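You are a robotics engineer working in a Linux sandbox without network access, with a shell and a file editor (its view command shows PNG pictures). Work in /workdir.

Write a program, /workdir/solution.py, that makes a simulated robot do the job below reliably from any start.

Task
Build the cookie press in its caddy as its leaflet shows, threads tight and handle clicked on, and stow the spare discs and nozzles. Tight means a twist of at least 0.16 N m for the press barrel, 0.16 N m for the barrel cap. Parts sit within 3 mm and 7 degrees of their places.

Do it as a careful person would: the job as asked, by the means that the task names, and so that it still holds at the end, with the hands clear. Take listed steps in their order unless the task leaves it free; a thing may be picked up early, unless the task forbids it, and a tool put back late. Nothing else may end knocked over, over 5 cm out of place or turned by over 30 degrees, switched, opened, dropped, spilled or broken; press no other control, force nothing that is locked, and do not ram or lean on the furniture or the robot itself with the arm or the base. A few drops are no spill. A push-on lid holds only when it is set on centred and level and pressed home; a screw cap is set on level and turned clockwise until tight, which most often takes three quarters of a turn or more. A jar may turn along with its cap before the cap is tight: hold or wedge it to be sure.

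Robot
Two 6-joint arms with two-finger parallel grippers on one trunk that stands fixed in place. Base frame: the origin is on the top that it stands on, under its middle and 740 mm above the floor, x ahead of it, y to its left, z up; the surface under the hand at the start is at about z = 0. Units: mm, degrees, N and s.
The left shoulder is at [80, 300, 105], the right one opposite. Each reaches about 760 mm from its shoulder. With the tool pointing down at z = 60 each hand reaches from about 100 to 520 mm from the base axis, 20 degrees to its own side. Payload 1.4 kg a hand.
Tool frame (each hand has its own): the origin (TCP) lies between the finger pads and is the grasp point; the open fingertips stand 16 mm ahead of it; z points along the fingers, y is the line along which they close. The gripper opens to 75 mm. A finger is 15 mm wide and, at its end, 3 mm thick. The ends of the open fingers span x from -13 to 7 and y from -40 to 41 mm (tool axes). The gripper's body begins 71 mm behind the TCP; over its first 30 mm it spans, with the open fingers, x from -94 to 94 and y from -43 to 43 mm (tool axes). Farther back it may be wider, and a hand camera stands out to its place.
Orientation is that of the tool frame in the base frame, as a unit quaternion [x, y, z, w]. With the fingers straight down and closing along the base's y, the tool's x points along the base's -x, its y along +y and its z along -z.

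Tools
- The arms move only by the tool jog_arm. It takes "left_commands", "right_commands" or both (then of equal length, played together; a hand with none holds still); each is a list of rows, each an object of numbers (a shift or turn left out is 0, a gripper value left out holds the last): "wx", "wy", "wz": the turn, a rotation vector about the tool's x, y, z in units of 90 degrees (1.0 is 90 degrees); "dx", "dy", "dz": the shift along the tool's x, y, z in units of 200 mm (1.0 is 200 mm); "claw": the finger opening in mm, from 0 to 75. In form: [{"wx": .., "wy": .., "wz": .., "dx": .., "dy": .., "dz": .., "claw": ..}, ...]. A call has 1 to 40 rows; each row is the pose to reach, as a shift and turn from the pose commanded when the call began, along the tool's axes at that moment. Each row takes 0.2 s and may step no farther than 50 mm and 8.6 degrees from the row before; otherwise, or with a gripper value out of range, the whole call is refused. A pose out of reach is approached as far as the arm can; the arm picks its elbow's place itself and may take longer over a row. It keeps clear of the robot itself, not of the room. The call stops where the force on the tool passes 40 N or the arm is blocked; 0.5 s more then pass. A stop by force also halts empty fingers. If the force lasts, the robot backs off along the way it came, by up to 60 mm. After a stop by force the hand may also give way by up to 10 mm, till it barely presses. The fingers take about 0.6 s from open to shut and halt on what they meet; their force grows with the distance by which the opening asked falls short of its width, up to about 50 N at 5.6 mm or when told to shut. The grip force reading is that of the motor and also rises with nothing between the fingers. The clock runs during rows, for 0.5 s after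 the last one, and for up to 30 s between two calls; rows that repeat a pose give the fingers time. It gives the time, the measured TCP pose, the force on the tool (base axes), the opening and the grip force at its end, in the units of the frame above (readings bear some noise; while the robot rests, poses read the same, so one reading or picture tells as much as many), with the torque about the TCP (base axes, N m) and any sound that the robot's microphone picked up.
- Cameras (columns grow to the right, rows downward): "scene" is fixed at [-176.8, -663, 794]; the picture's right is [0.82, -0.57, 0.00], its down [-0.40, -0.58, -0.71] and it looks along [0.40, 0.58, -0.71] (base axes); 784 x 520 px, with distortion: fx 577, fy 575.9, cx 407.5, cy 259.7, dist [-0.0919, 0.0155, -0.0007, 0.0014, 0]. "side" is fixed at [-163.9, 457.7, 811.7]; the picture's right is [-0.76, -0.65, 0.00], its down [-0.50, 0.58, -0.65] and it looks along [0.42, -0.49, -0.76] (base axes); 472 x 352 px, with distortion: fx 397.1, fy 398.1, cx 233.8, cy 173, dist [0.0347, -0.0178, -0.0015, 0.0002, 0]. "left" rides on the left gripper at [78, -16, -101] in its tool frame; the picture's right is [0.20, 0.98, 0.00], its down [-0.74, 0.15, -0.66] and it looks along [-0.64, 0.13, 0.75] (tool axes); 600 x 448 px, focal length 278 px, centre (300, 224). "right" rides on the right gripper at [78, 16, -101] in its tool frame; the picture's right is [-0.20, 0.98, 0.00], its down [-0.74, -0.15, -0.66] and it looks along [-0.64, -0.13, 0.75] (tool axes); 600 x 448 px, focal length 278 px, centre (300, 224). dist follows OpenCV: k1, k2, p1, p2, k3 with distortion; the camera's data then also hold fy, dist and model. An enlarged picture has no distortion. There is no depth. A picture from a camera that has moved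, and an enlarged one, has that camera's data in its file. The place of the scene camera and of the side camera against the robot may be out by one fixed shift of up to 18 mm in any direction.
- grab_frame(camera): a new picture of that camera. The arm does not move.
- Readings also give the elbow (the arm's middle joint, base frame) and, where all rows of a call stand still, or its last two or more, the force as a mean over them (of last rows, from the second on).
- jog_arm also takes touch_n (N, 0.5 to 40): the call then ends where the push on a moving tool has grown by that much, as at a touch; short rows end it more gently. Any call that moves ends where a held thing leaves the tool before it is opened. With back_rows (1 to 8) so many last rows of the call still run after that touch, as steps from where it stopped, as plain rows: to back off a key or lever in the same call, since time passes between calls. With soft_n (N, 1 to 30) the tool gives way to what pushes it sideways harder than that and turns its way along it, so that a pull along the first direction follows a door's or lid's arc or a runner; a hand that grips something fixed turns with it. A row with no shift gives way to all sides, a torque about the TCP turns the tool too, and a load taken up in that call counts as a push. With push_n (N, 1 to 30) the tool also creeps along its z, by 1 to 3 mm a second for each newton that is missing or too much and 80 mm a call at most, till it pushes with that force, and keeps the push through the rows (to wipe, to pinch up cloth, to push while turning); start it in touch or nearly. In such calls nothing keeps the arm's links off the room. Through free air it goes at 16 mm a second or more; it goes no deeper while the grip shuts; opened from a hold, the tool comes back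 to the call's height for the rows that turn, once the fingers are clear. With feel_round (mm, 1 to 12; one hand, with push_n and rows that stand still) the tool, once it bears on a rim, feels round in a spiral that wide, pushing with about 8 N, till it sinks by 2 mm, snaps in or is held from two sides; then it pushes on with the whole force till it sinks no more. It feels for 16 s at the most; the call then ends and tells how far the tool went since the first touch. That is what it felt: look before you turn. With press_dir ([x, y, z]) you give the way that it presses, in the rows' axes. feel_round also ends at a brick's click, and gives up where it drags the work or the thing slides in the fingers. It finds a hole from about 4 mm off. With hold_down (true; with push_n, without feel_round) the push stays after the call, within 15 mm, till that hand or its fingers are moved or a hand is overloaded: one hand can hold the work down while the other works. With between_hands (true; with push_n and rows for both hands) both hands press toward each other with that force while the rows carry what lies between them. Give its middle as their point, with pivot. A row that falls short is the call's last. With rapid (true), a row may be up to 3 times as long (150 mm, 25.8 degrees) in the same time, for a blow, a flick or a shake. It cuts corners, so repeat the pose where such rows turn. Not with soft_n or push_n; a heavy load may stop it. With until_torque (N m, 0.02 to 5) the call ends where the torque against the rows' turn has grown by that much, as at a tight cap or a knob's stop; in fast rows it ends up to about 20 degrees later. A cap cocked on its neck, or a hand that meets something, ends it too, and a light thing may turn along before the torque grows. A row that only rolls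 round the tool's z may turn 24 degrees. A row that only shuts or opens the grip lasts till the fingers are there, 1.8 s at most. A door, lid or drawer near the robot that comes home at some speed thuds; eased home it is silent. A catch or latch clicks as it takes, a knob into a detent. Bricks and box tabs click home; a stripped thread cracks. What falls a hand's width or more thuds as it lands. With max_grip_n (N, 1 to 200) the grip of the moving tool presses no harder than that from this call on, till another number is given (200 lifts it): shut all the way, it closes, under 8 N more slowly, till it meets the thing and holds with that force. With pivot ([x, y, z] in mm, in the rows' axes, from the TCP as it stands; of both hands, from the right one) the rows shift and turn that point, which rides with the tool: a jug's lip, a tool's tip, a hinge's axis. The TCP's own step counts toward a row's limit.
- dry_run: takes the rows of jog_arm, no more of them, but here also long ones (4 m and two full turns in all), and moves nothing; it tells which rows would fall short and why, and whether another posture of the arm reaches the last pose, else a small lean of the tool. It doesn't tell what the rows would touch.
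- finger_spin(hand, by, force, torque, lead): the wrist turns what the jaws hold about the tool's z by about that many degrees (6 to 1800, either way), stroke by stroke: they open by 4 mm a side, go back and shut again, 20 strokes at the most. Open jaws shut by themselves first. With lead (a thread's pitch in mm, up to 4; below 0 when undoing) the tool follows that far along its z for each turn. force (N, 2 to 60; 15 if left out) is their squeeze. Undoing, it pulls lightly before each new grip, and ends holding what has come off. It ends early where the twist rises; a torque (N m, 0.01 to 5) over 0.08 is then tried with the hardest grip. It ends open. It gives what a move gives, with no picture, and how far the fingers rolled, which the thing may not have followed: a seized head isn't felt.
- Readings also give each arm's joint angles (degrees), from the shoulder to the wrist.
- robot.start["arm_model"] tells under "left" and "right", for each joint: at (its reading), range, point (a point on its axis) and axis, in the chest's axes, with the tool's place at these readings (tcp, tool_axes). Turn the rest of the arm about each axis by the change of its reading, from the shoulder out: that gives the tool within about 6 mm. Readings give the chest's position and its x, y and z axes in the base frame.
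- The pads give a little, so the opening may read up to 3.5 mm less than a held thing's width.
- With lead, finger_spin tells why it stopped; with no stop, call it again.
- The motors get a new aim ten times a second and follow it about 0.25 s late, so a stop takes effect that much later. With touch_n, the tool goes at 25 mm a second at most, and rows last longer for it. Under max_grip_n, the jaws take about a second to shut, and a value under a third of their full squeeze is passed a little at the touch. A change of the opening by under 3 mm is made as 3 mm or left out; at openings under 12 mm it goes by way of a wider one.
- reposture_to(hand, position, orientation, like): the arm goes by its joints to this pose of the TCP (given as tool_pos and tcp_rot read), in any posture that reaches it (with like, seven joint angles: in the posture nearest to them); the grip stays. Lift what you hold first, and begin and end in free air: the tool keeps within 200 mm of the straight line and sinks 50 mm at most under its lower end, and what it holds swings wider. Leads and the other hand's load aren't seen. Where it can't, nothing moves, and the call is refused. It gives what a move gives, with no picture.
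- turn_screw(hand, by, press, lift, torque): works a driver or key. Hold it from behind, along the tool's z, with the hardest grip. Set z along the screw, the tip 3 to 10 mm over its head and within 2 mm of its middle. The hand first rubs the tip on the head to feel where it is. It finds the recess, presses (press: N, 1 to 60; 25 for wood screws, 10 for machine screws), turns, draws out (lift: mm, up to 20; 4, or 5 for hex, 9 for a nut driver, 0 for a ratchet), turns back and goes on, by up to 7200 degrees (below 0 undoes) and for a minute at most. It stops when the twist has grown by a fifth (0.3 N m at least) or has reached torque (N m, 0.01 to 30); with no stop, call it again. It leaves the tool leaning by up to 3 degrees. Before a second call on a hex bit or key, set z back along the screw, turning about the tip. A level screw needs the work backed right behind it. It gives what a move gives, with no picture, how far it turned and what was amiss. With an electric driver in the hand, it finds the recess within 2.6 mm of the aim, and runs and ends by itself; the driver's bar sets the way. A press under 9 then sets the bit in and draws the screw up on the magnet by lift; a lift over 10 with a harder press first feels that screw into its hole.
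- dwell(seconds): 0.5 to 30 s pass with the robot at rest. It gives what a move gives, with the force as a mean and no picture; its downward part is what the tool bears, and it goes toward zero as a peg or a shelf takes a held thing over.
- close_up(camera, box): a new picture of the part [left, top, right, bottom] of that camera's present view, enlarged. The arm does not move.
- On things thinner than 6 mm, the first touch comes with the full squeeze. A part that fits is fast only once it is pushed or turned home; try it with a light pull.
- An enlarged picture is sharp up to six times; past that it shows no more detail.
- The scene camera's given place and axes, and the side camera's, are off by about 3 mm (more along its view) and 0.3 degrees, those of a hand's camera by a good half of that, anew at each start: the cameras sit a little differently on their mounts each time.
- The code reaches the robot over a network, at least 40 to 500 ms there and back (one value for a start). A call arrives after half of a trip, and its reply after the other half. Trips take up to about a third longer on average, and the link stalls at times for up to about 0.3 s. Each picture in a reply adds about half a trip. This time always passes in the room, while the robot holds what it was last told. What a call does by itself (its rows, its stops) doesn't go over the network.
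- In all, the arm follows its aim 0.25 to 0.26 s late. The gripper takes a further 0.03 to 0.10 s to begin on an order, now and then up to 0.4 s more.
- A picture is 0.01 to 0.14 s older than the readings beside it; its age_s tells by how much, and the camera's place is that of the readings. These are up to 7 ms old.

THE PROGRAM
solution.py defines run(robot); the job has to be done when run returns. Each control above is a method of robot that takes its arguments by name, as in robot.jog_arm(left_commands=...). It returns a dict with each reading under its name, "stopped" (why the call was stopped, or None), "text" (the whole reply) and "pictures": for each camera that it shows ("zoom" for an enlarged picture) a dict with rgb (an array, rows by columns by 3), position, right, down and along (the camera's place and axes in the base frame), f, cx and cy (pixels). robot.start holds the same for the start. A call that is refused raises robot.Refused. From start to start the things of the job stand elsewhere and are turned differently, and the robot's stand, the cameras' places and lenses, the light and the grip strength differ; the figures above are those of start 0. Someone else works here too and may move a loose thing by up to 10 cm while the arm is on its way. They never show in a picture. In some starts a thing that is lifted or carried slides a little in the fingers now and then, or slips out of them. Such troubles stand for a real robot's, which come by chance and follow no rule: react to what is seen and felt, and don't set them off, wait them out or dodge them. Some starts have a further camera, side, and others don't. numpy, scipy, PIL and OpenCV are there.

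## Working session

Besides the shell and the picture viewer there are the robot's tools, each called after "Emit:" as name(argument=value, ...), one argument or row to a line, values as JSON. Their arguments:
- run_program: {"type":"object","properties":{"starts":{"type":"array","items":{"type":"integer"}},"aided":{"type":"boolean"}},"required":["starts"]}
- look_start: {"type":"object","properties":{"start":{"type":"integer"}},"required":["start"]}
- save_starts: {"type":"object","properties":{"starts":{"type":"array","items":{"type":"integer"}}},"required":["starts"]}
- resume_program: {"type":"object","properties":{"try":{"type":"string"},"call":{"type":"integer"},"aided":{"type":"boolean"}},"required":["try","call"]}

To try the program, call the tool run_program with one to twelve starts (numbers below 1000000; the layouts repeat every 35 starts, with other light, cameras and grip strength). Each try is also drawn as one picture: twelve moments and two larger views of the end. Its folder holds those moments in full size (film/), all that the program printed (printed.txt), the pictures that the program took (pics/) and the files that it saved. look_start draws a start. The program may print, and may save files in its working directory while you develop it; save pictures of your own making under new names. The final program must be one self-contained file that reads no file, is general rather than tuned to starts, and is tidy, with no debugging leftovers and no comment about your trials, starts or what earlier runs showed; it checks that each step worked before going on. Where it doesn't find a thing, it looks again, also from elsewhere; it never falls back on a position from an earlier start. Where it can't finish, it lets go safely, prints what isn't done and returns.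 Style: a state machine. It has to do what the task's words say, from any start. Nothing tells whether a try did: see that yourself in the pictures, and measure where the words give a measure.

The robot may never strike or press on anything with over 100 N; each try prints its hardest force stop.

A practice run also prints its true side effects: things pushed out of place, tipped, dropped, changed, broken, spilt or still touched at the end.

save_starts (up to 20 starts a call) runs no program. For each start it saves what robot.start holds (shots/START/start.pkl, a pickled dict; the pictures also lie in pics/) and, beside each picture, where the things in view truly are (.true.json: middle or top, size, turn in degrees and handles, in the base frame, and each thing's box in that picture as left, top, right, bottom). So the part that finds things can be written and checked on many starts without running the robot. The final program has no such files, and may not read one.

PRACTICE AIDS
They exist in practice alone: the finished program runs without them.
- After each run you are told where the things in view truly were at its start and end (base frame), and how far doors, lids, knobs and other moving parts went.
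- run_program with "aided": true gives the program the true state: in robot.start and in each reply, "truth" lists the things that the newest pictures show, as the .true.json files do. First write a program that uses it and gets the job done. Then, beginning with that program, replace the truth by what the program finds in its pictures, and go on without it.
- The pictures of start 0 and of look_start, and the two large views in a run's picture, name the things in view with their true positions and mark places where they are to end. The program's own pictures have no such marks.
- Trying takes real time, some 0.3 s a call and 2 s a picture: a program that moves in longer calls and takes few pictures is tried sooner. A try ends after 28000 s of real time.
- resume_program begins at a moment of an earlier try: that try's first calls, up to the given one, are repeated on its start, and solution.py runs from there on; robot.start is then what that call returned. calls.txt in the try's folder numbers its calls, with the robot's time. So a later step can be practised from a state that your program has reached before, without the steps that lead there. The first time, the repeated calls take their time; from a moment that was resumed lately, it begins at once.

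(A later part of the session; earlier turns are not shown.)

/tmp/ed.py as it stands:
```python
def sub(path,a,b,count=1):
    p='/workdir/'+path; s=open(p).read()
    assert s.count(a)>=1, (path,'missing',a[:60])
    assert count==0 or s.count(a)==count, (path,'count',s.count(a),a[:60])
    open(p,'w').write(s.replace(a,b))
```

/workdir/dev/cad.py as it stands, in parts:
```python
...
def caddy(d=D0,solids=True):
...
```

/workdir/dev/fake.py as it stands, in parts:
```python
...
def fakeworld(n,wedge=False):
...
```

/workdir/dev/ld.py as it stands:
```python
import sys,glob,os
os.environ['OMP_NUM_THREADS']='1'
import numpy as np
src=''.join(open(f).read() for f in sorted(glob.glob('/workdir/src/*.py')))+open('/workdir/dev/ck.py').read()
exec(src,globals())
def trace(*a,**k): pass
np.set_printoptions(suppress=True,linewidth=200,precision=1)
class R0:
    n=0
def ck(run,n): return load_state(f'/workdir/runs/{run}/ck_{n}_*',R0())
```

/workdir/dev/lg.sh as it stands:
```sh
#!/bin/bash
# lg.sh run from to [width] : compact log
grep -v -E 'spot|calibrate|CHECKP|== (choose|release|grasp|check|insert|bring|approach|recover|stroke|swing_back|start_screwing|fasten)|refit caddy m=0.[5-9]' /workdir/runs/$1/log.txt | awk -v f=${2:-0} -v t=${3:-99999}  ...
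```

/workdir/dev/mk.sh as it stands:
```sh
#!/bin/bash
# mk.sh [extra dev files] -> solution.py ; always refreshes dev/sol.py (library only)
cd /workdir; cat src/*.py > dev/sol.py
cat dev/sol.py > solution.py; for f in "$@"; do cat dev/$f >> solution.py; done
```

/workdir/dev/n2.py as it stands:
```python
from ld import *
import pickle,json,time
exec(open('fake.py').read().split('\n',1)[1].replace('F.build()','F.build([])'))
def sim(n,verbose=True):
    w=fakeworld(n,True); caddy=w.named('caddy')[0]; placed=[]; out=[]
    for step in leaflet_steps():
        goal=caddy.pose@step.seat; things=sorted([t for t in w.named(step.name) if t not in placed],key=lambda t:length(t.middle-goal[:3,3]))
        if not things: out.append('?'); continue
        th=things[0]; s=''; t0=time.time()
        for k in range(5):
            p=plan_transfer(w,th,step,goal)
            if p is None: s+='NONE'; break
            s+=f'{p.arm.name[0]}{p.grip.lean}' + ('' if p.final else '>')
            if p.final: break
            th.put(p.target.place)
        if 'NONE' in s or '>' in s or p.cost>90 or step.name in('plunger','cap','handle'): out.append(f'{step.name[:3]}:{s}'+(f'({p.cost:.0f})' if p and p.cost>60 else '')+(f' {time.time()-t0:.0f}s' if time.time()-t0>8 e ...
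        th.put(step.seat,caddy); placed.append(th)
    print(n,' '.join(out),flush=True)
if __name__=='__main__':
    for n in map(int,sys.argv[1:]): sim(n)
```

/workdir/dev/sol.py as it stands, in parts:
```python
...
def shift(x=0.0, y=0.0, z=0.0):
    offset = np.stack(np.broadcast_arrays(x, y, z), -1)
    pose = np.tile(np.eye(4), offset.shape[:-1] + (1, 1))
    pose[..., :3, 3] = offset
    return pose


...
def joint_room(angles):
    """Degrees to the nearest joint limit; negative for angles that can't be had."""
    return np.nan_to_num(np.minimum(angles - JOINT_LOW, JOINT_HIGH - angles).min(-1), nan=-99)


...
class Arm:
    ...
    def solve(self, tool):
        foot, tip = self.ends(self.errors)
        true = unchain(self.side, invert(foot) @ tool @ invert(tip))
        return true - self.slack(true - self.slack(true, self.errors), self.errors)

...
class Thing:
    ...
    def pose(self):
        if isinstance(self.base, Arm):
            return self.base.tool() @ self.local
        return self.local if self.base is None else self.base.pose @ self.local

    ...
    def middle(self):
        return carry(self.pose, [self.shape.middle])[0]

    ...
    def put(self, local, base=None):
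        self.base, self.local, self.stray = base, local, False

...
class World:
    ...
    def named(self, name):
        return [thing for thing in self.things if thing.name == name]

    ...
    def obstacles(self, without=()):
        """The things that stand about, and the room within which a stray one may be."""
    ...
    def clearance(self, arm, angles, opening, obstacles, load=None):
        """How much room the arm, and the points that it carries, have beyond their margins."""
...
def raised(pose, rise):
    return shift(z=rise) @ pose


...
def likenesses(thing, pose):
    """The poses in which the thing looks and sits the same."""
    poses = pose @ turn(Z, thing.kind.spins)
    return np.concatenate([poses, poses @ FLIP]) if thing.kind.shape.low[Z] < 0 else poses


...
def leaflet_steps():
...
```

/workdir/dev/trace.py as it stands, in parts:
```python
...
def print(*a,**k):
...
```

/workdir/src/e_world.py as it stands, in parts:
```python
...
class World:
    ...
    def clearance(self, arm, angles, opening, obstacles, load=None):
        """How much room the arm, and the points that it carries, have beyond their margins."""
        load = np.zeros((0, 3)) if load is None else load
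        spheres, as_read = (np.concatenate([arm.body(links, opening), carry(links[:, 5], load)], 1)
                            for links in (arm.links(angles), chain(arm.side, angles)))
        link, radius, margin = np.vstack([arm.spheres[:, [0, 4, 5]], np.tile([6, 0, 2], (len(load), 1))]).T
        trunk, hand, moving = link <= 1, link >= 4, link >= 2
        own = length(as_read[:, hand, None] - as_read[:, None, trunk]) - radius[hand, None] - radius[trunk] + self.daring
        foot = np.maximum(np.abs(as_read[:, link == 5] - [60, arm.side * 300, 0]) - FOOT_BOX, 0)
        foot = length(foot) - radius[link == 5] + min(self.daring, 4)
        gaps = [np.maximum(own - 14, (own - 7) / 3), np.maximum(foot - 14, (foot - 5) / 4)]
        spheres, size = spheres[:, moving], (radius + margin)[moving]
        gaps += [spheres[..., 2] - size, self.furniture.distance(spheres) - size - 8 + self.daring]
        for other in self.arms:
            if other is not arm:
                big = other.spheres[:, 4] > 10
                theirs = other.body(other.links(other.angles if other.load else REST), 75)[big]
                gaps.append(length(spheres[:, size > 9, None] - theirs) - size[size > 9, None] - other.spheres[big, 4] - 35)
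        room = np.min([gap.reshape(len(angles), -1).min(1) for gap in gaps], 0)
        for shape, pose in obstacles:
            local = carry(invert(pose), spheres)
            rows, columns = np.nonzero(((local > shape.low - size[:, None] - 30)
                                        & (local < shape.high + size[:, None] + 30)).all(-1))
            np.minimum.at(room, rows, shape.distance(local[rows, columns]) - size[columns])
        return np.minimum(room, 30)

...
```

```bash
cd /workdir/dev; export OMP_NUM_THREADS=1; cat > n9.py <<'EOF'
from n2 import *
w=fakeworld(7,True); caddy=w.named('caddy')[0]
step=[s for s in leaflet_steps() if s.name=='nozzle'][0]; goal=caddy.pose@step.seat
th=min(w.named('nozzle'),key=lambda t:t.middle[0])
th.put(shift(-3,253)); arm=w.arms[0]
for d in (0,12):
  w.daring=d
  for g in th.kind.grips:
    places=likenesses(th,th.pose); tools=places@g.pose
    ang=arm.solve(raised(tools[:,None],np.array([0,12,26,40.])[None]))
    room=joint_room(ang).min(1); ok=np.flatnonzero(room>0)
    if not len(ok): print(d,g.lean,'none'); continue
    gap=w.clearance(arm,ang[ok].reshape(-1,6),46,w.obstacles([th])+[(th.shape,th.pose)]).reshape(-1,4).min(1)
    b=gap.argmax(); print(d,g.lean,len(ok),'best gap',gap[b].round(1),'room',room[ok[b]].round(1),ang[ok[b],0], 'ptp',np.ptp(ang[ok[b]],axis=0).max().round())
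EOF
timeout 500 python n9.py
```

```text
0 0 50 best gap -5.9 room 15.9 [129.7 -35.  152.2  61.6  88.9  19.7] ptp 10.0
0 10 51 best gap -8.3 room 16.3 [138.  -48.8 155.2  62.7  92.2  18. ] ptp 9.0
0 20 41 best gap -11.7 room 16.0 [144.8 -64.3 157.9  65.4  94.3  14.2] ptp 9.0
0 30 17 best gap -15.5 room 9.9 [110.9 -74.2 159.4  73.   66.3 -44.4] ptp 9.0
0 40 none
0 50 none
0 60 none
0 70 none
0 -15 43 best gap -2.9 room 13.7 [119.  -16.5 147.   63.   83.9  18.1] ptp 11.0
0 -30 49 best gap -2.3 room 10.6 [121.8   2.9 139.5  66.5  83.    9.6] ptp 11.0
0 -45 62 best gap -10.0 room 0.4 [-147.6    8.2  147.9   64.7  109.9  -19.7] ptp 12.0
0 -60 62 best gap -37.4 room 1.1 [140.8  36.3 124.   78.9  88.9  -0.4] ptp 8.0
12 0 50 best gap -1.9 room 15.9 [129.7 -35.  152.2  61.6  88.9  19.7] ptp 10.0
12 10 51 best gap -4.3 room 16.3 [138.  -48.8 155.2  62.7  92.2  18. ] ptp 9.0
12 20 41 best gap -7.7 room 16.0 [144.8 -64.3 157.9  65.4  94.3  14.2] ptp 9.0
12 30 17 best gap -11.5 room 9.9 [110.9 -74.2 159.4  73.   66.3 -44.4] ptp 9.0
12 40 none
12 50 none
12 60 none
12 70 none
12 -15 43 best gap -1.2 room 13.9 [124.4 -15.3 146.1  62.9  85.1  13.6] ptp 11.0
12 -30 49 best gap -0.3 room 10.4 [128.1   3.6 138.5  66.8  84.9   6.5] ptp 11.0
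12 -45 62 best gap -10.0 room 9.8 [ 88.4  14.1 142.   67.   72.5  16. ] ptp 11.0
12 -60 62 best gap -37.4 room 1.1 [140.8  36.3 124.   78.9  88.9  -0.4] ptp 8.0
```

```bash
cd /workdir; export OMP_NUM_THREADS=1; python - <<'EOF'
exec(open('/tmp/ed.py').read())
sub('src/e_world.py',"+ min(self.daring, 4)","+ 0.7 * self.daring")
EOF
dev/mk.sh ck.py trace.py; python -c "import ast;ast.parse(open('solution.py').read())"; df -h /workdir | tail -1; du -sh runs; ls runs | wc -l
```

```text
/dev/vda        252G  4.3G   77G   6% /
2.8G	runs
24
```

Emit:
run_program(
  starts=[1,4,9,10,11,13,15,16],
  aided=true,
)

```text
start 1: the program ran to its end; ended at 1378 s after 621 calls; force stops 0; side effects: none; picture: runs/032_start1/film.png
truly, at the start (base frame, mm): cookie press caddy middle [283.0, -197.0, 14.0], turned -89.0 degrees; six-sided foot ring middle [348.0, -412.0, 14.0], turned -57.0 degrees; red pattern disc middle [325.0, 65.0, 18.0], turned -100.0 degrees; green pattern disc middle [413.0, 18.0, 26.0], turned -100.0 degrees; blue pattern disc middle [379.0, 85.0, 26.0], turned -100.0 degrees; yellow pattern disc middle [369.0, 25.0, 26.0], turned -100.0 degrees; purple pattern disc middle [424.0, 77.0, 26.0], turned -100.0 degrees; plunger middle [332.0, -618.0, 80.0], turned -138.0 degrees; icing nozzle middle [111.0, -139.0, 20.0], turned 158.0 degrees; icing nozzle middle [385.0, 193.0, 20.0], turned 92.0 degrees; icing nozzle middle [220.0, 58.0, 20.0], turned 77.0 degrees; icing nozzle middle [183.0, -290.0, 20.0], turned 129.0 degrees; press barrel middle [417.0, -209.0, 25.0], turned 6.0 degrees; barrel cap middle [143.0, -381.0, 9.0], turned -32.0 degrees; plunger handle middle [207.0, -591.0, 14.0], turned -153.0 degrees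; square post middle [370.0, 370.0, 93.0], turned -90.0 degrees
truly, at the end (base frame, mm): cookie press caddy middle [283.0, -197.0, 14.0], turned -89.0 degrees; six-sided foot ring middle [283.0, -197.0, 28.0], turned 30.0 degrees; red pattern disc middle [283.0, -198.0, 41.0], turned -44.0 degrees; green pattern disc middle [305.0, -79.0, 34.0], turned -90.0 degrees; blue pattern disc middle [306.0, -134.0, 34.0], turned -89.0 degrees; yellow pattern disc middle [262.0, -78.0, 34.0], turned -89.0 degrees; purple pattern disc middle [263.0, -132.0, 34.0], turned -89.0 degrees; plunger middle [283.0, -197.0, 123.0], turned -59.0 degrees; icing nozzle middle [263.0, -263.0, 34.0], turned 126.0 degrees; icing nozzle middle [264.0, -311.0, 34.0], turned -37.0 degrees; icing nozzle middle [309.0, -311.0, 34.0], turned 58.0 degrees; icing nozzle middle [309.0, -262.0, 34.0], turned -175.0 degrees; press barrel middle [283.0, -197.0, 95.0], turned -142.0 degrees; barrel cap middle [283.0, -197.0, 155.0], turned -41.0 degrees; plunger handle middle [283.0, -197.0, 205.0], turned -66.0 degrees; square post middle [370.0, 370.0, 93.0], turned -90.0 degrees
Setback: there is no way to take the nozzle part to its place
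Setback: there is no way to take the nozzle part to its place
The press is built and the spare parts are stowed.

start 4: the program ran to its end; ended at 1069 s after 577 calls; force stops 0; side effects: none; picture: runs/032_start4/film.png
truly, at the start (base frame, mm): cookie press caddy middle [294.0, 6.0, 14.0], turned -87.0 degrees; six-sided foot ring middle [140.0, 41.0, 14.0], turned -119.0 degrees; red pattern disc middle [350.0, 259.0, 18.0], turned -90.0 degrees; green pattern disc middle [445.0, 227.0, 26.0], turned -90.0 degrees; blue pattern disc middle [399.0, 287.0, 26.0], turned -90.0 degrees; yellow pattern disc middle [400.0, 227.0, 26.0], turned -90.0 degrees; purple pattern disc middle [444.0, 287.0, 26.0], turned -90.0 degrees; plunger middle [412.0, -255.0, 80.0], turned 55.0 degrees; icing nozzle middle [200.0, 396.0, 20.0], turned -176.0 degrees; icing nozzle middle [346.0, 360.0, 20.0], turned -57.0 degrees; icing nozzle middle [401.0, 116.0, 20.0], turned -39.0 degrees; icing nozzle middle [380.0, -35.0, 20.0], turned -82.0 degrees; press barrel middle [446.0, -160.0, 25.0], turned 179.0 degrees; barrel cap middle [173.0, -106.0, 9.0], turned 86.0 degrees; plunger handle middle [172.0, -227.0, 14.0], turned -172.0 degrees; disc drainer middle [395.0, 259.0, 10.0], turned -90.0 degrees
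truly, at the end (base frame, mm): cookie press caddy middle [294.0, 6.0, 14.0], turned -87.0 degrees; six-sided foot ring middle [294.0, 6.0, 28.0], turned -87.0 degrees; red pattern disc middle [294.0, 6.0, 41.0], turned -147.0 degrees; green pattern disc middle [314.0, 126.0, 34.0], turned 93.0 degrees; blue pattern disc middle [316.0, 72.0, 34.0], turned 93.0 degrees; yellow pattern disc middle [269.0, 124.0, 34.0], turned 93.0 degrees; purple pattern disc middle [272.0, 71.0, 34.0], turned 93.0 degrees; plunger middle [294.0, 6.0, 123.0], turned 106.0 degrees; icing nozzle middle [278.0, -109.0, 34.0], turned 67.0 degrees; icing nozzle middle [324.0, -107.0, 34.0], turned 153.0 degrees; icing nozzle middle [276.0, -61.0, 34.0], turned -1.0 degrees; icing nozzle middle [321.0, -58.0, 34.0], turned -79.0 degrees; press barrel middle [294.0, 6.0, 95.0], turned -176.0 degrees; barrel cap middle [294.0, 6.0, 155.0], turned 107.0 degrees; plunger handle middle [294.0, 6.0, 205.0], turned -73.0 degrees; disc drainer middle [395.0, 259.0, 10.0], turned -90.0 degrees
Setback: there is no way to take the nozzle part to its place
The press is built and the spare parts are stowed.

start 9: the program ran to its end; ended at 1245 s after 568 calls; force stops 0; side effects: none; picture: runs/032_start9/film.png
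truly, at the start (base frame, mm): cookie press caddy middle [290.0, -122.0, 14.0], turned -91.0 degrees; six-sided foot ring middle [172.0, 4.0, 14.0], turned -126.0 degrees; red pattern disc middle [286.0, 136.0, 18.0], turned -92.0 degrees; green pattern disc middle [380.0, 101.0, 26.0], turned -92.0 degrees; blue pattern disc middle [336.0, 163.0, 26.0], turned -92.0 degrees; yellow pattern disc middle [335.0, 103.0, 26.0], turned -92.0 degrees; purple pattern disc middle [381.0, 161.0, 26.0], turned -92.0 degrees; plunger middle [438.0, -168.0, 80.0], turned 30.0 degrees; icing nozzle middle [441.0, 68.0, 20.0], turned -112.0 degrees; icing nozzle middle [192.0, 112.0, 20.0], turned -127.0 degrees; icing nozzle middle [184.0, 197.0, 20.0], turned -30.0 degrees; icing nozzle middle [93.0, 86.0, 20.0], turned 69.0 degrees; press barrel middle [426.0, -68.0, 25.0], turned 177.0 degrees; barrel cap middle [177.0, -190.0, 9.0], turned -72.0 degrees; plunger handle middle [362.0, -526.0, 14.0], turned -122.0 degrees; drilled rail middle [350.0, 390.0, 12.0], turned 0.0 degrees
truly, at the end (base frame, mm): cookie press caddy middle [290.0, -122.0, 14.0], turned -91.0 degrees; six-sided foot ring middle [290.0, -122.0, 28.0], turned -152.0 degrees; red pattern disc middle [290.0, -122.0, 41.0], turned -121.0 degrees; green pattern disc middle [316.0, -3.0, 34.0], turned 90.0 degrees; blue pattern disc middle [314.0, -61.0, 34.0], turned -91.0 degrees; yellow pattern disc middle [271.0, -2.0, 34.0], turned -91.0 degrees; purple pattern disc middle [271.0, -59.0, 34.0], turned 90.0 degrees; plunger middle [289.0, -122.0, 123.0], turned 42.0 degrees; icing nozzle middle [313.0, -189.0, 34.0], turned -137.0 degrees; icing nozzle middle [267.0, -188.0, 34.0], turned -125.0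 degrees; icing nozzle middle [267.0, -236.0, 34.0], turned -96.0 degrees; icing nozzle middle [312.0, -237.0, 34.0], turned 5.0 degrees; press barrel middle [290.0, -122.0, 95.0], turned 47.0 degrees; barrel cap middle [290.0, -122.0, 155.0], turned -157.0 degrees; plunger handle middle [289.0, -122.0, 205.0], turned -54.0 degrees; square post middle [370.0, 470.0, 93.0], turned -90.0 degrees
The press is built and the spare parts are stowed.

start 10: the program ran to its end; ended at 1291 s after 494 calls; force stops 0; side effects: none; picture: runs/032_start10/film.png
truly, at the start (base frame, mm): cookie press caddy middle [154.0, -16.0, 14.0], turned -91.0 degrees; six-sided foot ring middle [375.0, -161.0, 14.0], turned -122.0 degrees; red pattern disc middle [281.0, 214.0, 18.0], turned -96.0 degrees; green pattern disc middle [372.0, 172.0, 26.0], turned -96.0 degrees; blue pattern disc middle [334.0, 237.0, 26.0], turned -96.0 degrees; yellow pattern disc middle [327.0, 177.0, 26.0], turned -96.0 degrees; purple pattern disc middle [378.0, 232.0, 26.0], turned -96.0 degrees; plunger middle [148.0, -213.0, 80.0], turned 78.0 degrees; icing nozzle middle [11.0, 73.0, 20.0], turned 89.0 degrees; icing nozzle middle [254.0, 343.0, 20.0], turned -15.0 degrees; icing nozzle middle [401.0, -21.0, 20.0], turned 30.0 degrees; icing nozzle middle [185.0, 318.0, 20.0], turned 50.0 degrees; press barrel middle [198.0, -347.0, 25.0], turned -42.0 degrees; barrel cap middle [318.0, -46.0, 9.0], turned -65.0 degrees; plunger handle middle [323.0, -244.0, 14.0], turned 166.0 degrees; disc drainer middle [326.0, 209.0, 10.0], turned -96.0 degrees
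truly, at the end (base frame, mm): cookie press caddy middle [154.0, -16.0, 14.0], turned -91.0 degrees; six-sided foot ring middle [154.0, -16.0, 28.0], turned -92.0 degrees; red pattern disc middle [154.0, -16.0, 41.0], turned -156.0 degrees; green pattern disc middle [179.0, 102.0, 34.0], turned -91.0 degrees; blue pattern disc middle [178.0, 46.0, 34.0], turned -91.0 degrees; yellow pattern disc middle [136.0, 102.0, 34.0], turned 90.0 degrees; purple pattern disc middle [134.0, 47.0, 34.0], turned -90.0 degrees; plunger middle [153.0, -16.0, 123.0], turned 98.0 degrees; icing nozzle middle [11.0, 73.0, 20.0], turned 89.0 degrees; icing nozzle middle [254.0, 343.0, 20.0], turned -15.0 degrees; icing nozzle middle [401.0, -21.0, 20.0], turned 30.0 degrees; icing nozzle middle [185.0, 318.0, 20.0], turned 50.0 degrees; press barrel middle [154.0, -16.0, 95.0], turned -113.0 degrees; barrel cap middle [154.0, -16.0, 155.0], turned -25.0 degrees; plunger handle middle [153.0, -16.0, 205.0], turned -137.0 degrees; disc drainer middle [326.0, 209.0, 10.0], turned -96.0 degrees
Setback: the left arm has no free way
Setback: the left arm has no free way
Setback: the left arm has no free way
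Setback: the left arm has no free way
Setback: the left arm has no free way
Setback: the left arm has no free way
Setback: the left arm has no free way
Setback: the left arm has no free way
Setback: the left arm has no free way
Setback: the left arm has no free way
Setback: the left arm has no free way
Setback: the left arm has no free way
Setback: the left arm has no free way
Setback: the left arm has no free way
Setback: the left arm has no free way
Setback: the left arm has no free way
Setback: the left arm has no free way
Setback: the left arm has no free way
Setback: the left arm has no free way
Setback: the left arm has no free way
Setback: the left arm has no free way
Setback: the left arm has no free way
Setback: the left arm has no free way
Setback: the left arm has no free way
Setback: the left arm has no free way
Setback: the left arm has no free way
Setback: the left arm has no free way
Setback: the left arm has no free way
Setback: the left arm has no free way
Setback: the left arm has no free way
Setback: the left arm has no free way
Setback: the left arm has no free way
Setback: the left arm has no free way
Setback: the left arm has no free way
Setback: the left arm has no free way
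Setback: the left arm has no free way
Setback: the left arm has no free way
Setback: the left arm has no free way
Setback: the left arm has no free way
Setback: the left arm has no free way
Setback: the left arm has no free way
Setback: the left arm has no free way
Setback: the left arm has no free way
Setback: the left arm has no free way
Setback: the left arm has no free way
Setback: the left arm has no free way
Setback: the left arm has no free way
Setback: the left arm has no free way
Setback: the cap part is not where it was
Setback: there is no way to take the cap part to its place
Setback: there is no way to take the cap part to its place
Not done: nozzle, nozzle, nozzle, nozzle

start 11: the program ran to its end; ended at 1291 s after 646 calls; force stops 0; side effects: none; picture: runs/032_start11/film.png
truly, at the start (base frame, mm): cookie press caddy middle [311.0, -266.0, 14.0], turned -84.0 degrees; six-sided foot ring middle [103.0, -479.0, 14.0], turned 133.0 degrees; red pattern disc middle [279.0, 105.0, 18.0], turned -115.0 degrees; green pattern disc middle [352.0, 37.0, 26.0], turned -115.0 degrees; blue pattern disc middle [336.0, 110.0, 26.0], turned -115.0 degrees; yellow pattern disc middle [311.0, 56.0, 26.0], turned -115.0 degrees; purple pattern disc middle [377.0, 91.0, 26.0], turned -115.0 degrees; plunger middle [385.0, -593.0, 80.0], turned 120.0 degrees; icing nozzle middle [156.0, -192.0, 20.0], turned -134.0 degrees; icing nozzle middle [112.0, 14.0, 20.0], turned 20.0 degrees; icing nozzle middle [447.0, -7.0, 20.0], turned -35.0 degrees; icing nozzle middle [287.0, -49.0, 20.0], turned -111.0 degrees; press barrel middle [468.0, -324.0, 25.0], turned 64.0 degrees; barrel cap middle [159.0, -306.0, 9.0], turned -43.0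 degrees; plunger handle middle [269.0, -618.0, 14.0], turned 116.0 degrees; square post middle [370.0, 370.0, 93.0], turned -90.0 degrees
truly, at the end (base frame, mm): cookie press caddy middle [311.0, -266.0, 14.0], turned -84.0 degrees; six-sided foot ring middle [311.0, -266.0, 28.0], turned -145.0 degrees; red pattern disc middle [311.0, -266.0, 41.0], turned -86.0 degrees; green pattern disc middle [323.0, -145.0, 34.0], turned -84.0 degrees; blue pattern disc middle [329.0, -202.0, 34.0], turned -84.0 degrees; yellow pattern disc middle [279.0, -152.0, 34.0], turned -84.0 degrees; purple pattern disc middle [284.0, -206.0, 34.0], turned -84.0 degrees; plunger middle [311.0, -266.0, 123.0], turned 168.0 degrees; icing nozzle middle [341.0, -330.0, 34.0], turned -161.0 degrees; icing nozzle middle [301.0, -382.0, 34.0], turned -76.0 degrees; icing nozzle middle [346.0, -377.0, 34.0], turned -94.0 degrees; icing nozzle middle [295.0, -334.0, 34.0], turned -163.0 degrees; press barrel middle [311.0, -266.0, 95.0], turned -140.0 degrees; barrel cap middle [311.0, -266.0, 155.0], turned 25.0 degrees; plunger handle middle [311.0, -266.0, 205.0], turned -154.0 degrees; square post middle [370.0, 370.0, 93.0], turned -90.0 degrees
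The press is built and the spare parts are stowed.

start 13: the program ran to its end; ended at 1237 s after 624 calls; force stops 0; side effects: none; picture: runs/032_start13/film.png
truly, at the start (base frame, mm): cookie press caddy middle [267.0, 2.0, 14.0], turned -88.0 degrees; six-sided foot ring middle [375.0, -401.0, 14.0], turned 161.0 degrees; red pattern disc middle [336.0, 263.0, 18.0], turned -94.0 degrees; green pattern disc middle [429.0, 225.0, 26.0], turned -94.0 degrees; blue pattern disc middle [388.0, 288.0, 26.0], turned -94.0 degrees; yellow pattern disc middle [384.0, 228.0, 26.0], turned -94.0 degrees; purple pattern disc middle [433.0, 285.0, 26.0], turned -94.0 degrees; plunger middle [80.0, -56.0, 80.0], turned -64.0 degrees; icing nozzle middle [121.0, 53.0, 20.0], turned 62.0 degrees; icing nozzle middle [384.0, 155.0, 20.0], turned 156.0 degrees; icing nozzle middle [136.0, -33.0, 20.0], turned -55.0 degrees; icing nozzle middle [381.0, 24.0, 20.0], turned -71.0 degrees; press barrel middle [359.0, -203.0, 25.0], turned -176.0 degrees; barrel cap middle [186.0, -322.0, 9.0], turned 60.0 degrees; plunger handle middle [234.0, -234.0, 14.0], turned -105.0 degrees; disc drainer middle [381.0, 260.0, 10.0], turned -94.0 degrees
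truly, at the end (base frame, mm): cookie press caddy middle [267.0, 2.0, 14.0], turned -88.0 degrees; six-sided foot ring middle [268.0, 2.0, 28.0], turned 150.0 degrees; red pattern disc middle [268.0, 3.0, 41.0], turned -149.0 degrees; green pattern disc middle [289.0, 121.0, 34.0], turned 92.0 degrees; blue pattern disc middle [290.0, 66.0, 34.0], turned 92.0 degrees; yellow pattern disc middle [244.0, 121.0, 34.0], turned 92.0 degrees; purple pattern disc middle [246.0, 68.0, 34.0], turned 92.0 degrees; plunger middle [268.0, 2.0, 123.0], turned -30.0 degrees; icing nozzle middle [295.0, -111.0, 34.0], turned 36.0 degrees; icing nozzle middle [249.0, -112.0, 34.0], turned 14.0 degrees; icing nozzle middle [294.0, -63.0, 34.0], turned 15.0 degrees; press barrel middle [268.0, 2.0, 95.0], turned -80.0 degrees; barrel cap middle [268.0, 2.0, 155.0], turned 174.0 degrees; plunger handle middle [268.0, 2.0, 205.0], turned -121.0 degrees; disc drainer middle [381.0, 260.0, 10.0], turned -94.0 degrees; drilled rail middle [350.0, 490.0, 12.0], turned 0.0 degrees
Setback: the ring part did not go in
The press is built and the spare parts are stowed.

start 15: the program ran to its end; ended at 1344 s after 587 calls; force stops 0; side effects: none; picture: runs/032_start15/film.png
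truly, at the start (base frame, mm): cookie press caddy middle [300.0, -120.0, 14.0], turned -90.0 degrees; six-sided foot ring middle [238.0, -418.0, 14.0], turned 113.0 degrees; red pattern disc middle [345.0, 158.0, 18.0], turned -77.0 degrees; green pattern disc middle [445.0, 150.0, 26.0], turned -77.0 degrees; blue pattern disc middle [387.0, 197.0, 26.0], turned -77.0 degrees; yellow pattern disc middle [401.0, 139.0, 26.0], turned -77.0 degrees; purple pattern disc middle [431.0, 208.0, 26.0], turned -77.0 degrees; plunger middle [139.0, -432.0, 80.0], turned -32.0 degrees; icing nozzle middle [260.0, 236.0, 20.0], turned 83.0 degrees; icing nozzle middle [214.0, -118.0, 20.0], turned -74.0 degrees; icing nozzle middle [95.0, 97.0, 20.0], turned -78.0 degrees; icing nozzle middle [367.0, 318.0, 20.0], turned -133.0 degrees; press barrel middle [427.0, -45.0, 25.0], turned -99.0 degrees; barrel cap middle [411.0, -247.0, 9.0], turned 65.0 degrees; plunger handle middle [125.0, -113.0, 14.0], turned 173.0 degrees; drilled rail middle [350.0, 390.0, 12.0], turned 0.0 degrees
truly, at the end (base frame, mm): cookie press caddy middle [300.0, -120.0, 14.0], turned -90.0 degrees; six-sided foot ring middle [300.0, -120.0, 28.0], turned 150.0 degrees; red pattern disc middle [301.0, -120.0, 41.0], turned -104.0 degrees; green pattern disc middle [323.0, -2.0, 34.0], turned -89.0 degrees; blue pattern disc middle [324.0, -58.0, 34.0], turned -90.0 degrees; yellow pattern disc middle [279.0, -4.0, 34.0], turned -90.0 degrees; purple pattern disc middle [280.0, -57.0, 34.0], turned 90.0 degrees; plunger middle [139.0, -432.0, 80.0], turned -32.0 degrees; icing nozzle middle [324.0, -234.0, 34.0], turned 8.0 degrees; icing nozzle middle [324.0, -186.0, 34.0], turned -104.0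 degrees; icing nozzle middle [278.0, -186.0, 34.0], turned -144.0 degrees; icing nozzle middle [278.0, -234.0, 34.0], turned 112.0 degrees; press barrel middle [427.0, -45.0, 25.0], turned -99.0 degrees; barrel cap middle [411.0, -247.0, 9.0], turned 65.0 degrees; plunger handle middle [125.0, -113.0, 14.0], turned 173.0 degrees; square post middle [370.0, 470.0, 93.0], turned -90.0 degrees
Setback: there is no way to take the nozzle part to its place
Setback: the nozzle part did not go in
Setback: the left arm cannot reach there
Setback: the nozzle part did not go in
Setback: the nozzle part did not go in
Setback: the red part is not in its place
Setback: the red part was not gripped
Setback: the red part was not gripped
Setback: the red part was not gripped
Setback: the red part is not where it was
Setback: the red part was not gripped
Not done: red, barrel, plunger, cap, handle

start 16: the program ran to its end; ended at 1216 s after 616 calls; force stops 0; side effects: none; picture: runs/032_start16/film.png
truly, at the start (base frame, mm): cookie press caddy middle [339.0, -49.0, 14.0], turned -101.0 degrees; six-sided foot ring middle [442.0, -411.0, 14.0], turned -174.0 degrees; red pattern disc middle [331.0, 201.0, 18.0], turned -88.0 degrees; green pattern disc middle [427.0, 173.0, 26.0], turned -88.0 degrees; blue pattern disc middle [379.0, 232.0, 26.0], turned -88.0 degrees; yellow pattern disc middle [382.0, 172.0, 26.0], turned -88.0 degrees; purple pattern disc middle [424.0, 233.0, 26.0], turned -88.0 degrees; plunger middle [203.0, -428.0, 80.0], turned -41.0 degrees; icing nozzle middle [257.0, 247.0, 20.0], turned 88.0 degrees; icing nozzle middle [185.0, 229.0, 20.0], turned 9.0 degrees; icing nozzle middle [268.0, 348.0, 20.0], turned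 158.0 degrees; icing nozzle middle [595.0, 183.0, 20.0], turned 86.0 degrees; press barrel middle [214.0, -54.0, 25.0], turned 71.0 degrees; barrel cap middle [116.0, -25.0, 9.0], turned -67.0 degrees; plunger handle middle [347.0, -347.0, 14.0], turned 121.0 degrees; disc drainer middle [375.0, 203.0, 10.0], turned -88.0 degrees
truly, at the end (base frame, mm): cookie press caddy middle [339.0, -49.0, 14.0], turned -101.0 degrees; six-sided foot ring middle [339.0, -49.0, 28.0], turned -102.0 degrees; red pattern disc middle [339.0, -49.0, 41.0], turned -23.0 degrees; green pattern disc middle [385.0, 62.0, 34.0], turned 81.0 degrees; blue pattern disc middle [374.0, 11.0, 34.0], turned -100.0 degrees; yellow pattern disc middle [341.0, 69.0, 34.0], turned 79.0 degrees; purple pattern disc middle [331.0, 16.0, 34.0], turned -100.0 degrees; plunger middle [338.0, -49.0, 123.0], turned 55.0 degrees; icing nozzle middle [350.0, -119.0, 34.0], turned 28.0 degrees; icing nozzle middle [305.0, -110.0, 34.0], turned 87.0 degrees; icing nozzle middle [296.0, -157.0, 34.0], turned 41.0 degrees; icing nozzle middle [341.0, -165.0, 34.0], turned 41.0 degrees; press barrel middle [339.0, -49.0, 95.0], turned -38.0 degrees; barrel cap middle [339.0, -49.0, 155.0], turned -138.0 degrees; plunger handle middle [338.0, -49.0, 205.0], turned 171.0 degrees; square post middle [370.0, 520.0, 93.0], turned -90.0 degrees
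Setback: there is no way to take the green part to its place
Setback: there is no way to take the blue part to its place
Setback: the right arm was stopped
The press is built and the spare parts are stowed.
```

```bash
cd /workdir; dev/lg.sh 032_start10 0 260 | head -60; echo ......; dev/lg.sh 032_start15 200 700 | head -90
```

```text
0 clock 02:51:37
0 == wake green
4 == find_caddy green
29 == take_stock green
65 plan green left lean 90 final 20 from [367.3 174.3 26 ]
68 [24] refit drainer m=0.58 moved [1.5 7.3 0.4 -0.1 -0.7 0.1] 
68 [25] approach green m=0.56 moved [-0.3 -0.3 1.2] err [1.7 1.2 1.2] tilt 90 incaddy [-191.8 214.7 26 ]
77 grasp 3.0 [0.2 -0.2 -0.2 -0.1 0 0 ]
80 [27] in hand green m=0.33 moved [-0.1 -1.8 0.9 0 0.3 -0.2] err [-0.3 -0.1 1.5] tilt 89 incaddy [-117.4 24 69 ]
80 [28] slid green m=0.39 moved [-0.1 -1.7 1.2 -12 0.4 -0.2] err [-0.3 0 1.8] tilt 89 incaddy [-117.4 24 69 ]
86 down 4.0 [-0.2 -0.2 4 -0.1 0.1 0.1] [0.8 0.3 0 ] 
87 down -5.0 [-0.1 -0.2 0.1 -0.1 0.1 0.1] [0.9 -0.9 6.5] 
92 [31] check green m=0.70 off [-0.1 -0.1 -0.7 0 -1.3 -1.3] err [1 -0.5 -0.7] tilt 90 incaddy [-118.4 22.9 34 ]
92 plan blue left lean 90 final 8 from [328.6 244.9 26 ]
94 [32] refit drainer m=0.59 moved [-0.3 1.5 0.9 -0.1 -0.6 0.1] 
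94 [33] approach blue m=0.42 moved [-0.3 0 0.8] err [0 1.5 0.8] tilt 90 incaddy [-256.1 175.6 26 ]
105 grasp 3.0 [0.4 -0.2 -0.7 0.2 0 0.1]
108 [35] in hand blue m=0.30 moved [-0.1 -1.8 0.7 0 0.2 0.1] err [0.7 -0.2 1 ] tilt 90 incaddy [-64.5 25.9 68 ]
108 [36] slid blue m=0.10 moved [-1 -3.5 -16.6 11.9 -0.2 0.6] err [-0.1 -1.9 -16.2] tilt 90 incaddy [-64.5 25.9 68 ]
117 down 4.0 [0.4 -1.4 4.5 -0.1 0.1 0.1] [0.5 -0.5 0.8] 
118 down -5.0 [0.4 0.1 -0.5 0.2 0 -0.1] [1.7 -0.8 5.9] 
123 [39] check blue m=0.67 off [0.4 -1.9 -0.8 0 -0.6 0.6] err [1.5 -0.3 -0.8] tilt 90 incaddy [-62.4 22.9 34 ]
123 plan yellow left lean 90 final 13 from [323.8 186.6 26 ]
125 [40] refit drainer m=0.47 moved [-0.2 -0.2 1.5 0 -0.3 -0.1] 
125 [41] approach yellow m=0.62 moved [-0.1 -1.2 1.4] err [0.1 2.2 1.4] tilt 90 incaddy [-196 169.6 26 ]
135 grasp 3.0 [0.3 -0.1 -0.3 -0.1 0 0 ]
138 [43] in hand yellow m=0.33 moved [0.2 0.7 -0.1 0 0.1 0 ] err [-0.2 -0.2 -0.3] tilt 90 incaddy [-119.7 -20.1 69 ]
138 [44] slid yellow m=0.35 moved [0.3 0.4 0.4 -6 -0.4 0 ] err [-0.2 -0.5 0.3] tilt 90 incaddy [-119.7 -20.1 69 ]
144 down 4.0 [0.2 -0.2 5 0 -0.2 0 ] [0.7 0.3 0.6] 
145 down -5.0 [0.1 -1.5 0.5 -0.1 -0.2 -0.1] [0.8 -0.8 5.5] 
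150 [47] check yellow m=0.73 off [1.2 -1.3 0.1 0 0.6 -0.4] err [1.2 0.1 0.1] tilt 92 incaddy [-116.7 -20 34 ]
150 plan purple left lean 90 final 10 from [373 242.7 26 ]
152 [48] refit drainer m=0.62 moved [0.6 -0.3 0.7 -0.1 -0.5 -0.1] 
152 [49] approach purple m=0.42 moved [-0.3 0 1.1] err [0 3.3 1.1] tilt 90 incaddy [-251.9 220.6 26 ]
162 grasp 3.0 [0.7 -0.3 -0.9 -0.1 -0.1 -0.3]
165 [51] in hand purple m=0.38 moved [0 -1.2 0.6 0 0.5 -0.1] err [0.1 0.5 0 ] tilt 90 incaddy [-63.6 -21.1 70 ]
165 [52] slid purple m=0.41 moved [-0.1 -1.5 0.2 -48 0.2 -0.2] err [0 0.2 -0.3] tilt 90 incaddy [-63.6 -21.1 70 ]
168 [53] refit caddy m=0.44 moved [-0.2 -0.3 -0.7 -0.4 -0.1 -0.1] 
173 down 4.0 [0.3 -1.3 7.7 -0.8 -0.3 0.1] [-0.3 -0.5 0 ] 
174 down -5.0 [0.2 -1 1.1 -0.5 -0.2 0.2] [0 -0.5 5.2] 
179 [55] check purple m=0.71 off [0.5 -1 -1.2 0 0.8 -0.1] err [0.6 0.4 -1.2] tilt 90 incaddy [-62.7 -20.1 34 ]
179 plan nozzle left lean -30 final 69 from [13.6 71.8 0 ]
179 !! the left arm has no free way
181 plan nozzle left lean -30 final 69 from [13.6 71.8 0 ]
181 !! the left arm has no free way
181 plan nozzle left lean -30 final 69 from [13.6 71.8 0 ]
181 !! the left arm has no free way
181 plan nozzle left lean -30 final 69 from [13.6 71.8 0 ]
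181 !! the left arm has no free way
181 plan nozzle left lean -30 final 69 from [13.6 71.8 0 ]
181 !! the left arm has no free way
181 plan nozzle left lean -30 final 69 from [13.6 71.8 0 ]
181 !! the left arm has no free way
181 plan nozzle left lean -30 final 69 from [13.6 71.8 0 ]
181 !! the left arm has no free way
181 plan nozzle left lean -30 final 69 from [13.6 71.8 0 ]
181 !! the left arm has no free way
181 plan nozzle left lean -30 final 69 from [13.6 71.8 0 ]
181 !! the left arm has no free way
181 plan nozzle left lean -30 final 69 from [13.6 71.8 0 ]
......
201 [57] check purple m=0.75 off [0.3 0 0.7 0 -0.1 0.1] err [0.3 1 0.7] tilt 90 incaddy [-63 -20 34]
201 plan nozzle right lean 0 final 4 from [213 -122.1 0 ]
204 [58] approach nozzle m=0.67 moved [-1.7 1.5 -1 ] err [-4.9 2.7 -1 ] tilt 0 incaddy [-2 -86 20]
212 grasp 20.7 [-0.1 0 -0.6 -0.1 -0.1 0.1]
215 [60] in hand nozzle m=0.65 moved [0.5 -0.2 -0.4 0.1 0.2 0 ] err [0.3 0 -1.6] tilt 0 incaddy [66 29 88]
224 down 4.0 [0.2 1.3 4.5 0.3 -0.5 0 ] [-0.2 -1.1 0.3] 
225 down -5.0 [0.3 1.4 -0.6 0.2 -0.4 0 ] [0.9 0.6 5.2] 
229 [63] check nozzle m=0.65 off [0.2 0.4 -0.9 -0.1 0.2 0 ] err [0.3 0.4 -0.9] tilt 0 incaddy [66 24 34]
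229 plan nozzle right lean 0 final 8 from [96.5 95.8 0 ]
231 [64] approach nozzle m=0.73 moved [0 0.9 -1.4] err [2.1 1.4 -1.4] tilt 0 incaddy [-217 -205 20]
239 grasp 20.5 [0.1 -0.3 -1.4 -0.1 -0.2 -0.1]
242 [66] in hand nozzle m=0.61 moved [1 0 -1 0 0.3 0 ] err [-1.1 -0.4 -0.6] tilt 1 incaddy [65 -23 86]
242 [67] slid nozzle m=0.60 moved [1.3 0.1 -1.5 0 0.6 0 ] err [-0.7 -0.4 -1.1] tilt 1 incaddy [65 -23 86]
251 down 4.0 [0.1 0.1 5.8 0.4 0 0.1] [1.2 0 1.1] 
252 down -5.0 [0.7 0.5 -0.3 0.4 0 0.1] [0.4 -0.2 5.1] 
256 [70] check nozzle m=0.72 off [0.5 -0.2 -0.3 -0.1 0.4 0 ] err [-0.3 -0.2 -0.3] tilt 0 incaddy [66 -21 34]
256 plan nozzle right lean 30 final 32 from [265.9 231.6 0 ]
258 [71] approach nozzle m=0.71 moved [-1.6 1.7 -1 ] err [1.6 1.9 -1 ] tilt 0 incaddy [-356 -40 20]
270 grasp 20.5 [0 0.8 -0.8 0.3 0.2 -0.1]
273 [73] in hand nozzle m=0.80 moved [0 -0.3 0 0.3 -1 0 ] err [-1.2 -0.7 0.6] tilt 1 incaddy [112 22 86]
282 down 4.0 [0.7 -0.2 11.8 0.2 -0.2 0 ] [-2.9 -1 6.4] 
283 down stirred [-0.2 -0.4 2.2 0.2 0.2 0 ] [0 0.4 -0.5] 
284 down -5.0 [0.2 -0.8 0.9 0.3 0.1 0 ] [-2.7 0.7 7.8] 
288 [76] check nozzle m=0.74 off [-0.1 -0.3 -0.1 -0.1 0.1 0 ] err [-0.1 -0.2 -0.1] tilt 0 incaddy [114 24 34]
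288 == review nozzle
291 [77] approach nozzle m=0.76 moved [-4.2 -4.7 0.8] err [7.3 -1.4 0.8] tilt 0 incaddy [-438 67 20]
296 !! there is no way to take the nozzle part to its place
296 plan nozzle left lean 40 final 32 from [371.1 311.7 0 ]
298 [78] approach nozzle m=0.68 moved [-2.5 0.5 2.2] err [4.8 -1 2.2] tilt 0 incaddy [-438 67 20]
307 grasp 20.5 [0.9 0.2 0.2 -0.3 -0.2 0.1]
310 [80] in hand nozzle m=0.66 moved [-1.8 3 2.1 0 -1 0 ] err [-3.8 5.6 1.3] tilt 1 incaddy [114 -21 89]
321 down 4.0 [1.7 -5.7 16.2 -1.5 -0.7 -0.2] [0.4 -1.4 3.1] 
322 down stirred [2.2 -5.9 16.4 -1.7 -0.8 -0.1] [-1.5 0.5 1.8] 
322 == miss nozzle
324 !! the nozzle part did not go in
325 == replan nozzle
326 == witness nozzle
331 [84] in hand nozzle m=0.57 moved [-1.7 -5.7 -2.2 -2.4 2.3 -0.1] err [-0.4 1.4 -0.9] tilt 1 incaddy [115 -23 90]
331 [85] slid nozzle m=0.61 moved [-1.7 -5.6 -1.8 -0.4 1.1 0 ] err [-0.8 0.7 -0.5] tilt 1 incaddy [115 -23 90]
331 !! the left arm cannot reach there
331 == replan nozzle
332 == witness nozzle
337 [88] in hand nozzle m=0.69 moved [3.3 1.2 1.3 3.6 1.1 0 ] err [0.4 -0.7 0.6] tilt 1 incaddy [113 -19 83]
346 down 4.0 [0.6 -1.9 12.7 -0.2 -0.2 0.1] [-0.6 2.5 2.9] 
347 down stirred [0.5 -0.4 11.5 -0.4 -0.4 0 ] [-1.2 3.5 2.4] 
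347 == miss nozzle
349 !! the nozzle part did not go in
350 == replan nozzle
351 == witness nozzle
356 [91] in hand nozzle m=0.65 moved [-3.2 -0.1 -0.2 -0.7 -0.2 0 ] err [-1.3 0.3 0.5] tilt 0 incaddy [115 -22 90]
363 down 4.0 [0 -0.4 12.7 -0.4 -0.1 -0.1] [0.3 0.6 3.1] 
364 down stirred [-1.1 0 11.8 -0.7 0.2 -0.1] [-0.8 2.4 1.7] 
364 == miss nozzle
366 !! the nozzle part did not go in
367 == replan nozzle
368 == witness nozzle
373 [94] in hand nozzle m=0.69 moved [0.6 0.2 -1.1 -0.7 0.2 0 ] err [-0.4 0.8 -0.9] tilt 0 incaddy [116 -23 88]
381 down 4.0 [-0.1 -0.4 9 -0.4 0 -0.1] [1.3 -1 0.4] 
382 down -5.0 [-0.3 -0.8 -0.8 -0.5 -0.1 -0.1] [0.1 -0.2 0 ] 
386 [96] check nozzle m=0.77 off [-0.2 1.1 -0.2 1.2 -0.6 0 ] err [-0.3 0.6 -0.2] tilt 0 incaddy [114 -22 34]
386 plan ring right lean 0 final 10 from [230.3 -420.2 0 ]
389 [97] approach ring m=0.56 moved [-2.9 -1.9 -2.3] err [-7.9 -0.6 -2.3] tilt 0 incaddy [298 -62 14]
399 grasp 50.9 [-0.3 -0.3 -0.8 -0.1 0 0 ]
402 [99] in hand ring m=0.51 moved [-0.1 -0.2 0.3 0 -0.1 0 ] err [-0.6 0.1 -1.3] tilt 1 incaddy [1 5 65]
402 [100] slid ring m=0.51 moved [0 -0.2 0.3 0 -0.1 0 ] err [-0.6 0.1 -1.3] tilt 1 incaddy [1 5 65]
410 down -5.0 [0.1 0.2 -0.1 0.1 0.1 -0.1] [-0.4 -0.5 5.4] 
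414 [103] check ring m=0.59 off [-0.3 0.5 0 0.2 -0.3 -0.3] err [-0.4 0.5 0 ] tilt 0 incaddy [0 0 28]
414 plan red left lean 20 final 54 from [349.8 152.8 18 ]
417 [104] refit drainer m=0.65 moved [-0.9 -1.3 -0.7 -0.3 -0.3 -0.1] 
417 [105] approach red m=0.74 moved [-0.1 0.1 -0.7] err [2.3 -0.3 -0.7] tilt 0 incaddy [-278 46 18]
426 grasp 38.2 [0.8 -0.4 0.3 0 -0.1 -0.3]
429 [107] in hand red m=0.59 moved [1.4 -1.1 1.3 0.4 0.2 0 ] err [0.8 -1 -2.2] tilt 0 incaddy [-1 0 69]
429 [108] slid red m=0.59 moved [1.4 -1.1 1.3 0.5 0.2 0 ] err [0.7 -0.9 -2.2] tilt 0 incaddy [-1 0 69]
437 down -5.0 [-0.2 0 1.9 -0.3 0 -0.1] [1 -2.8 5.5] 
438 down stirred [1.1 -4 1.9 -1.2 -0.8 0 ] [-1.1 2.4 2 ] 
442 [111] check red m=0.66 off [0 -3 0.9 -3.5 -0.7 0.1] err [0 0 -1.1] tilt 5 incaddy [3 0 43]
444 [113] check red m=0.69 off [-0.6 -2.8 1.1 -2.6 1.5 0 ] err [-0.5 0.2 -0.9] tilt 5 incaddy [3 0 43]
446 [115] check red m=0.66 off [0.4 -3 0.4 -3.4 -0.3 0 ] err [0.4 0 -1.6] tilt 5 incaddy [3 0 43]
446 !! the red part is not in its place
447 plan red right lean 0 final 43 from [298.8 -127.3 41.4]
450 [117] approach red m=0.69 moved [-0.2 0.3 -1.1] err [0.2 0.3 -2.7] tilt 5 incaddy [3 0 43]
460 grasp 45.8 [-0.9 0.6 -1.2 0.3 0.5 -0.2]
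461 !! the red part was not gripped
462 plan red right lean 0 final 45 from [298 -127.3 41.4]
464 [119] approach red m=0.48 moved [-0.5 0.4 -0.8] err [-0.2 -2.6 -0.4] tilt 0 incaddy [0 0 41]
472 grasp 45.6 [1.3 1.1 -0.4 0.1 0.2 -0.1]
473 !! the red part was not gripped
474 == seek red
499 plan red right lean 0 final 46 from [297.3 -128.6 41.4]
501 [120] refit caddy m=0.47 moved [0.6 2.8 -1.9 0.2 -0.3 0.3] 
```

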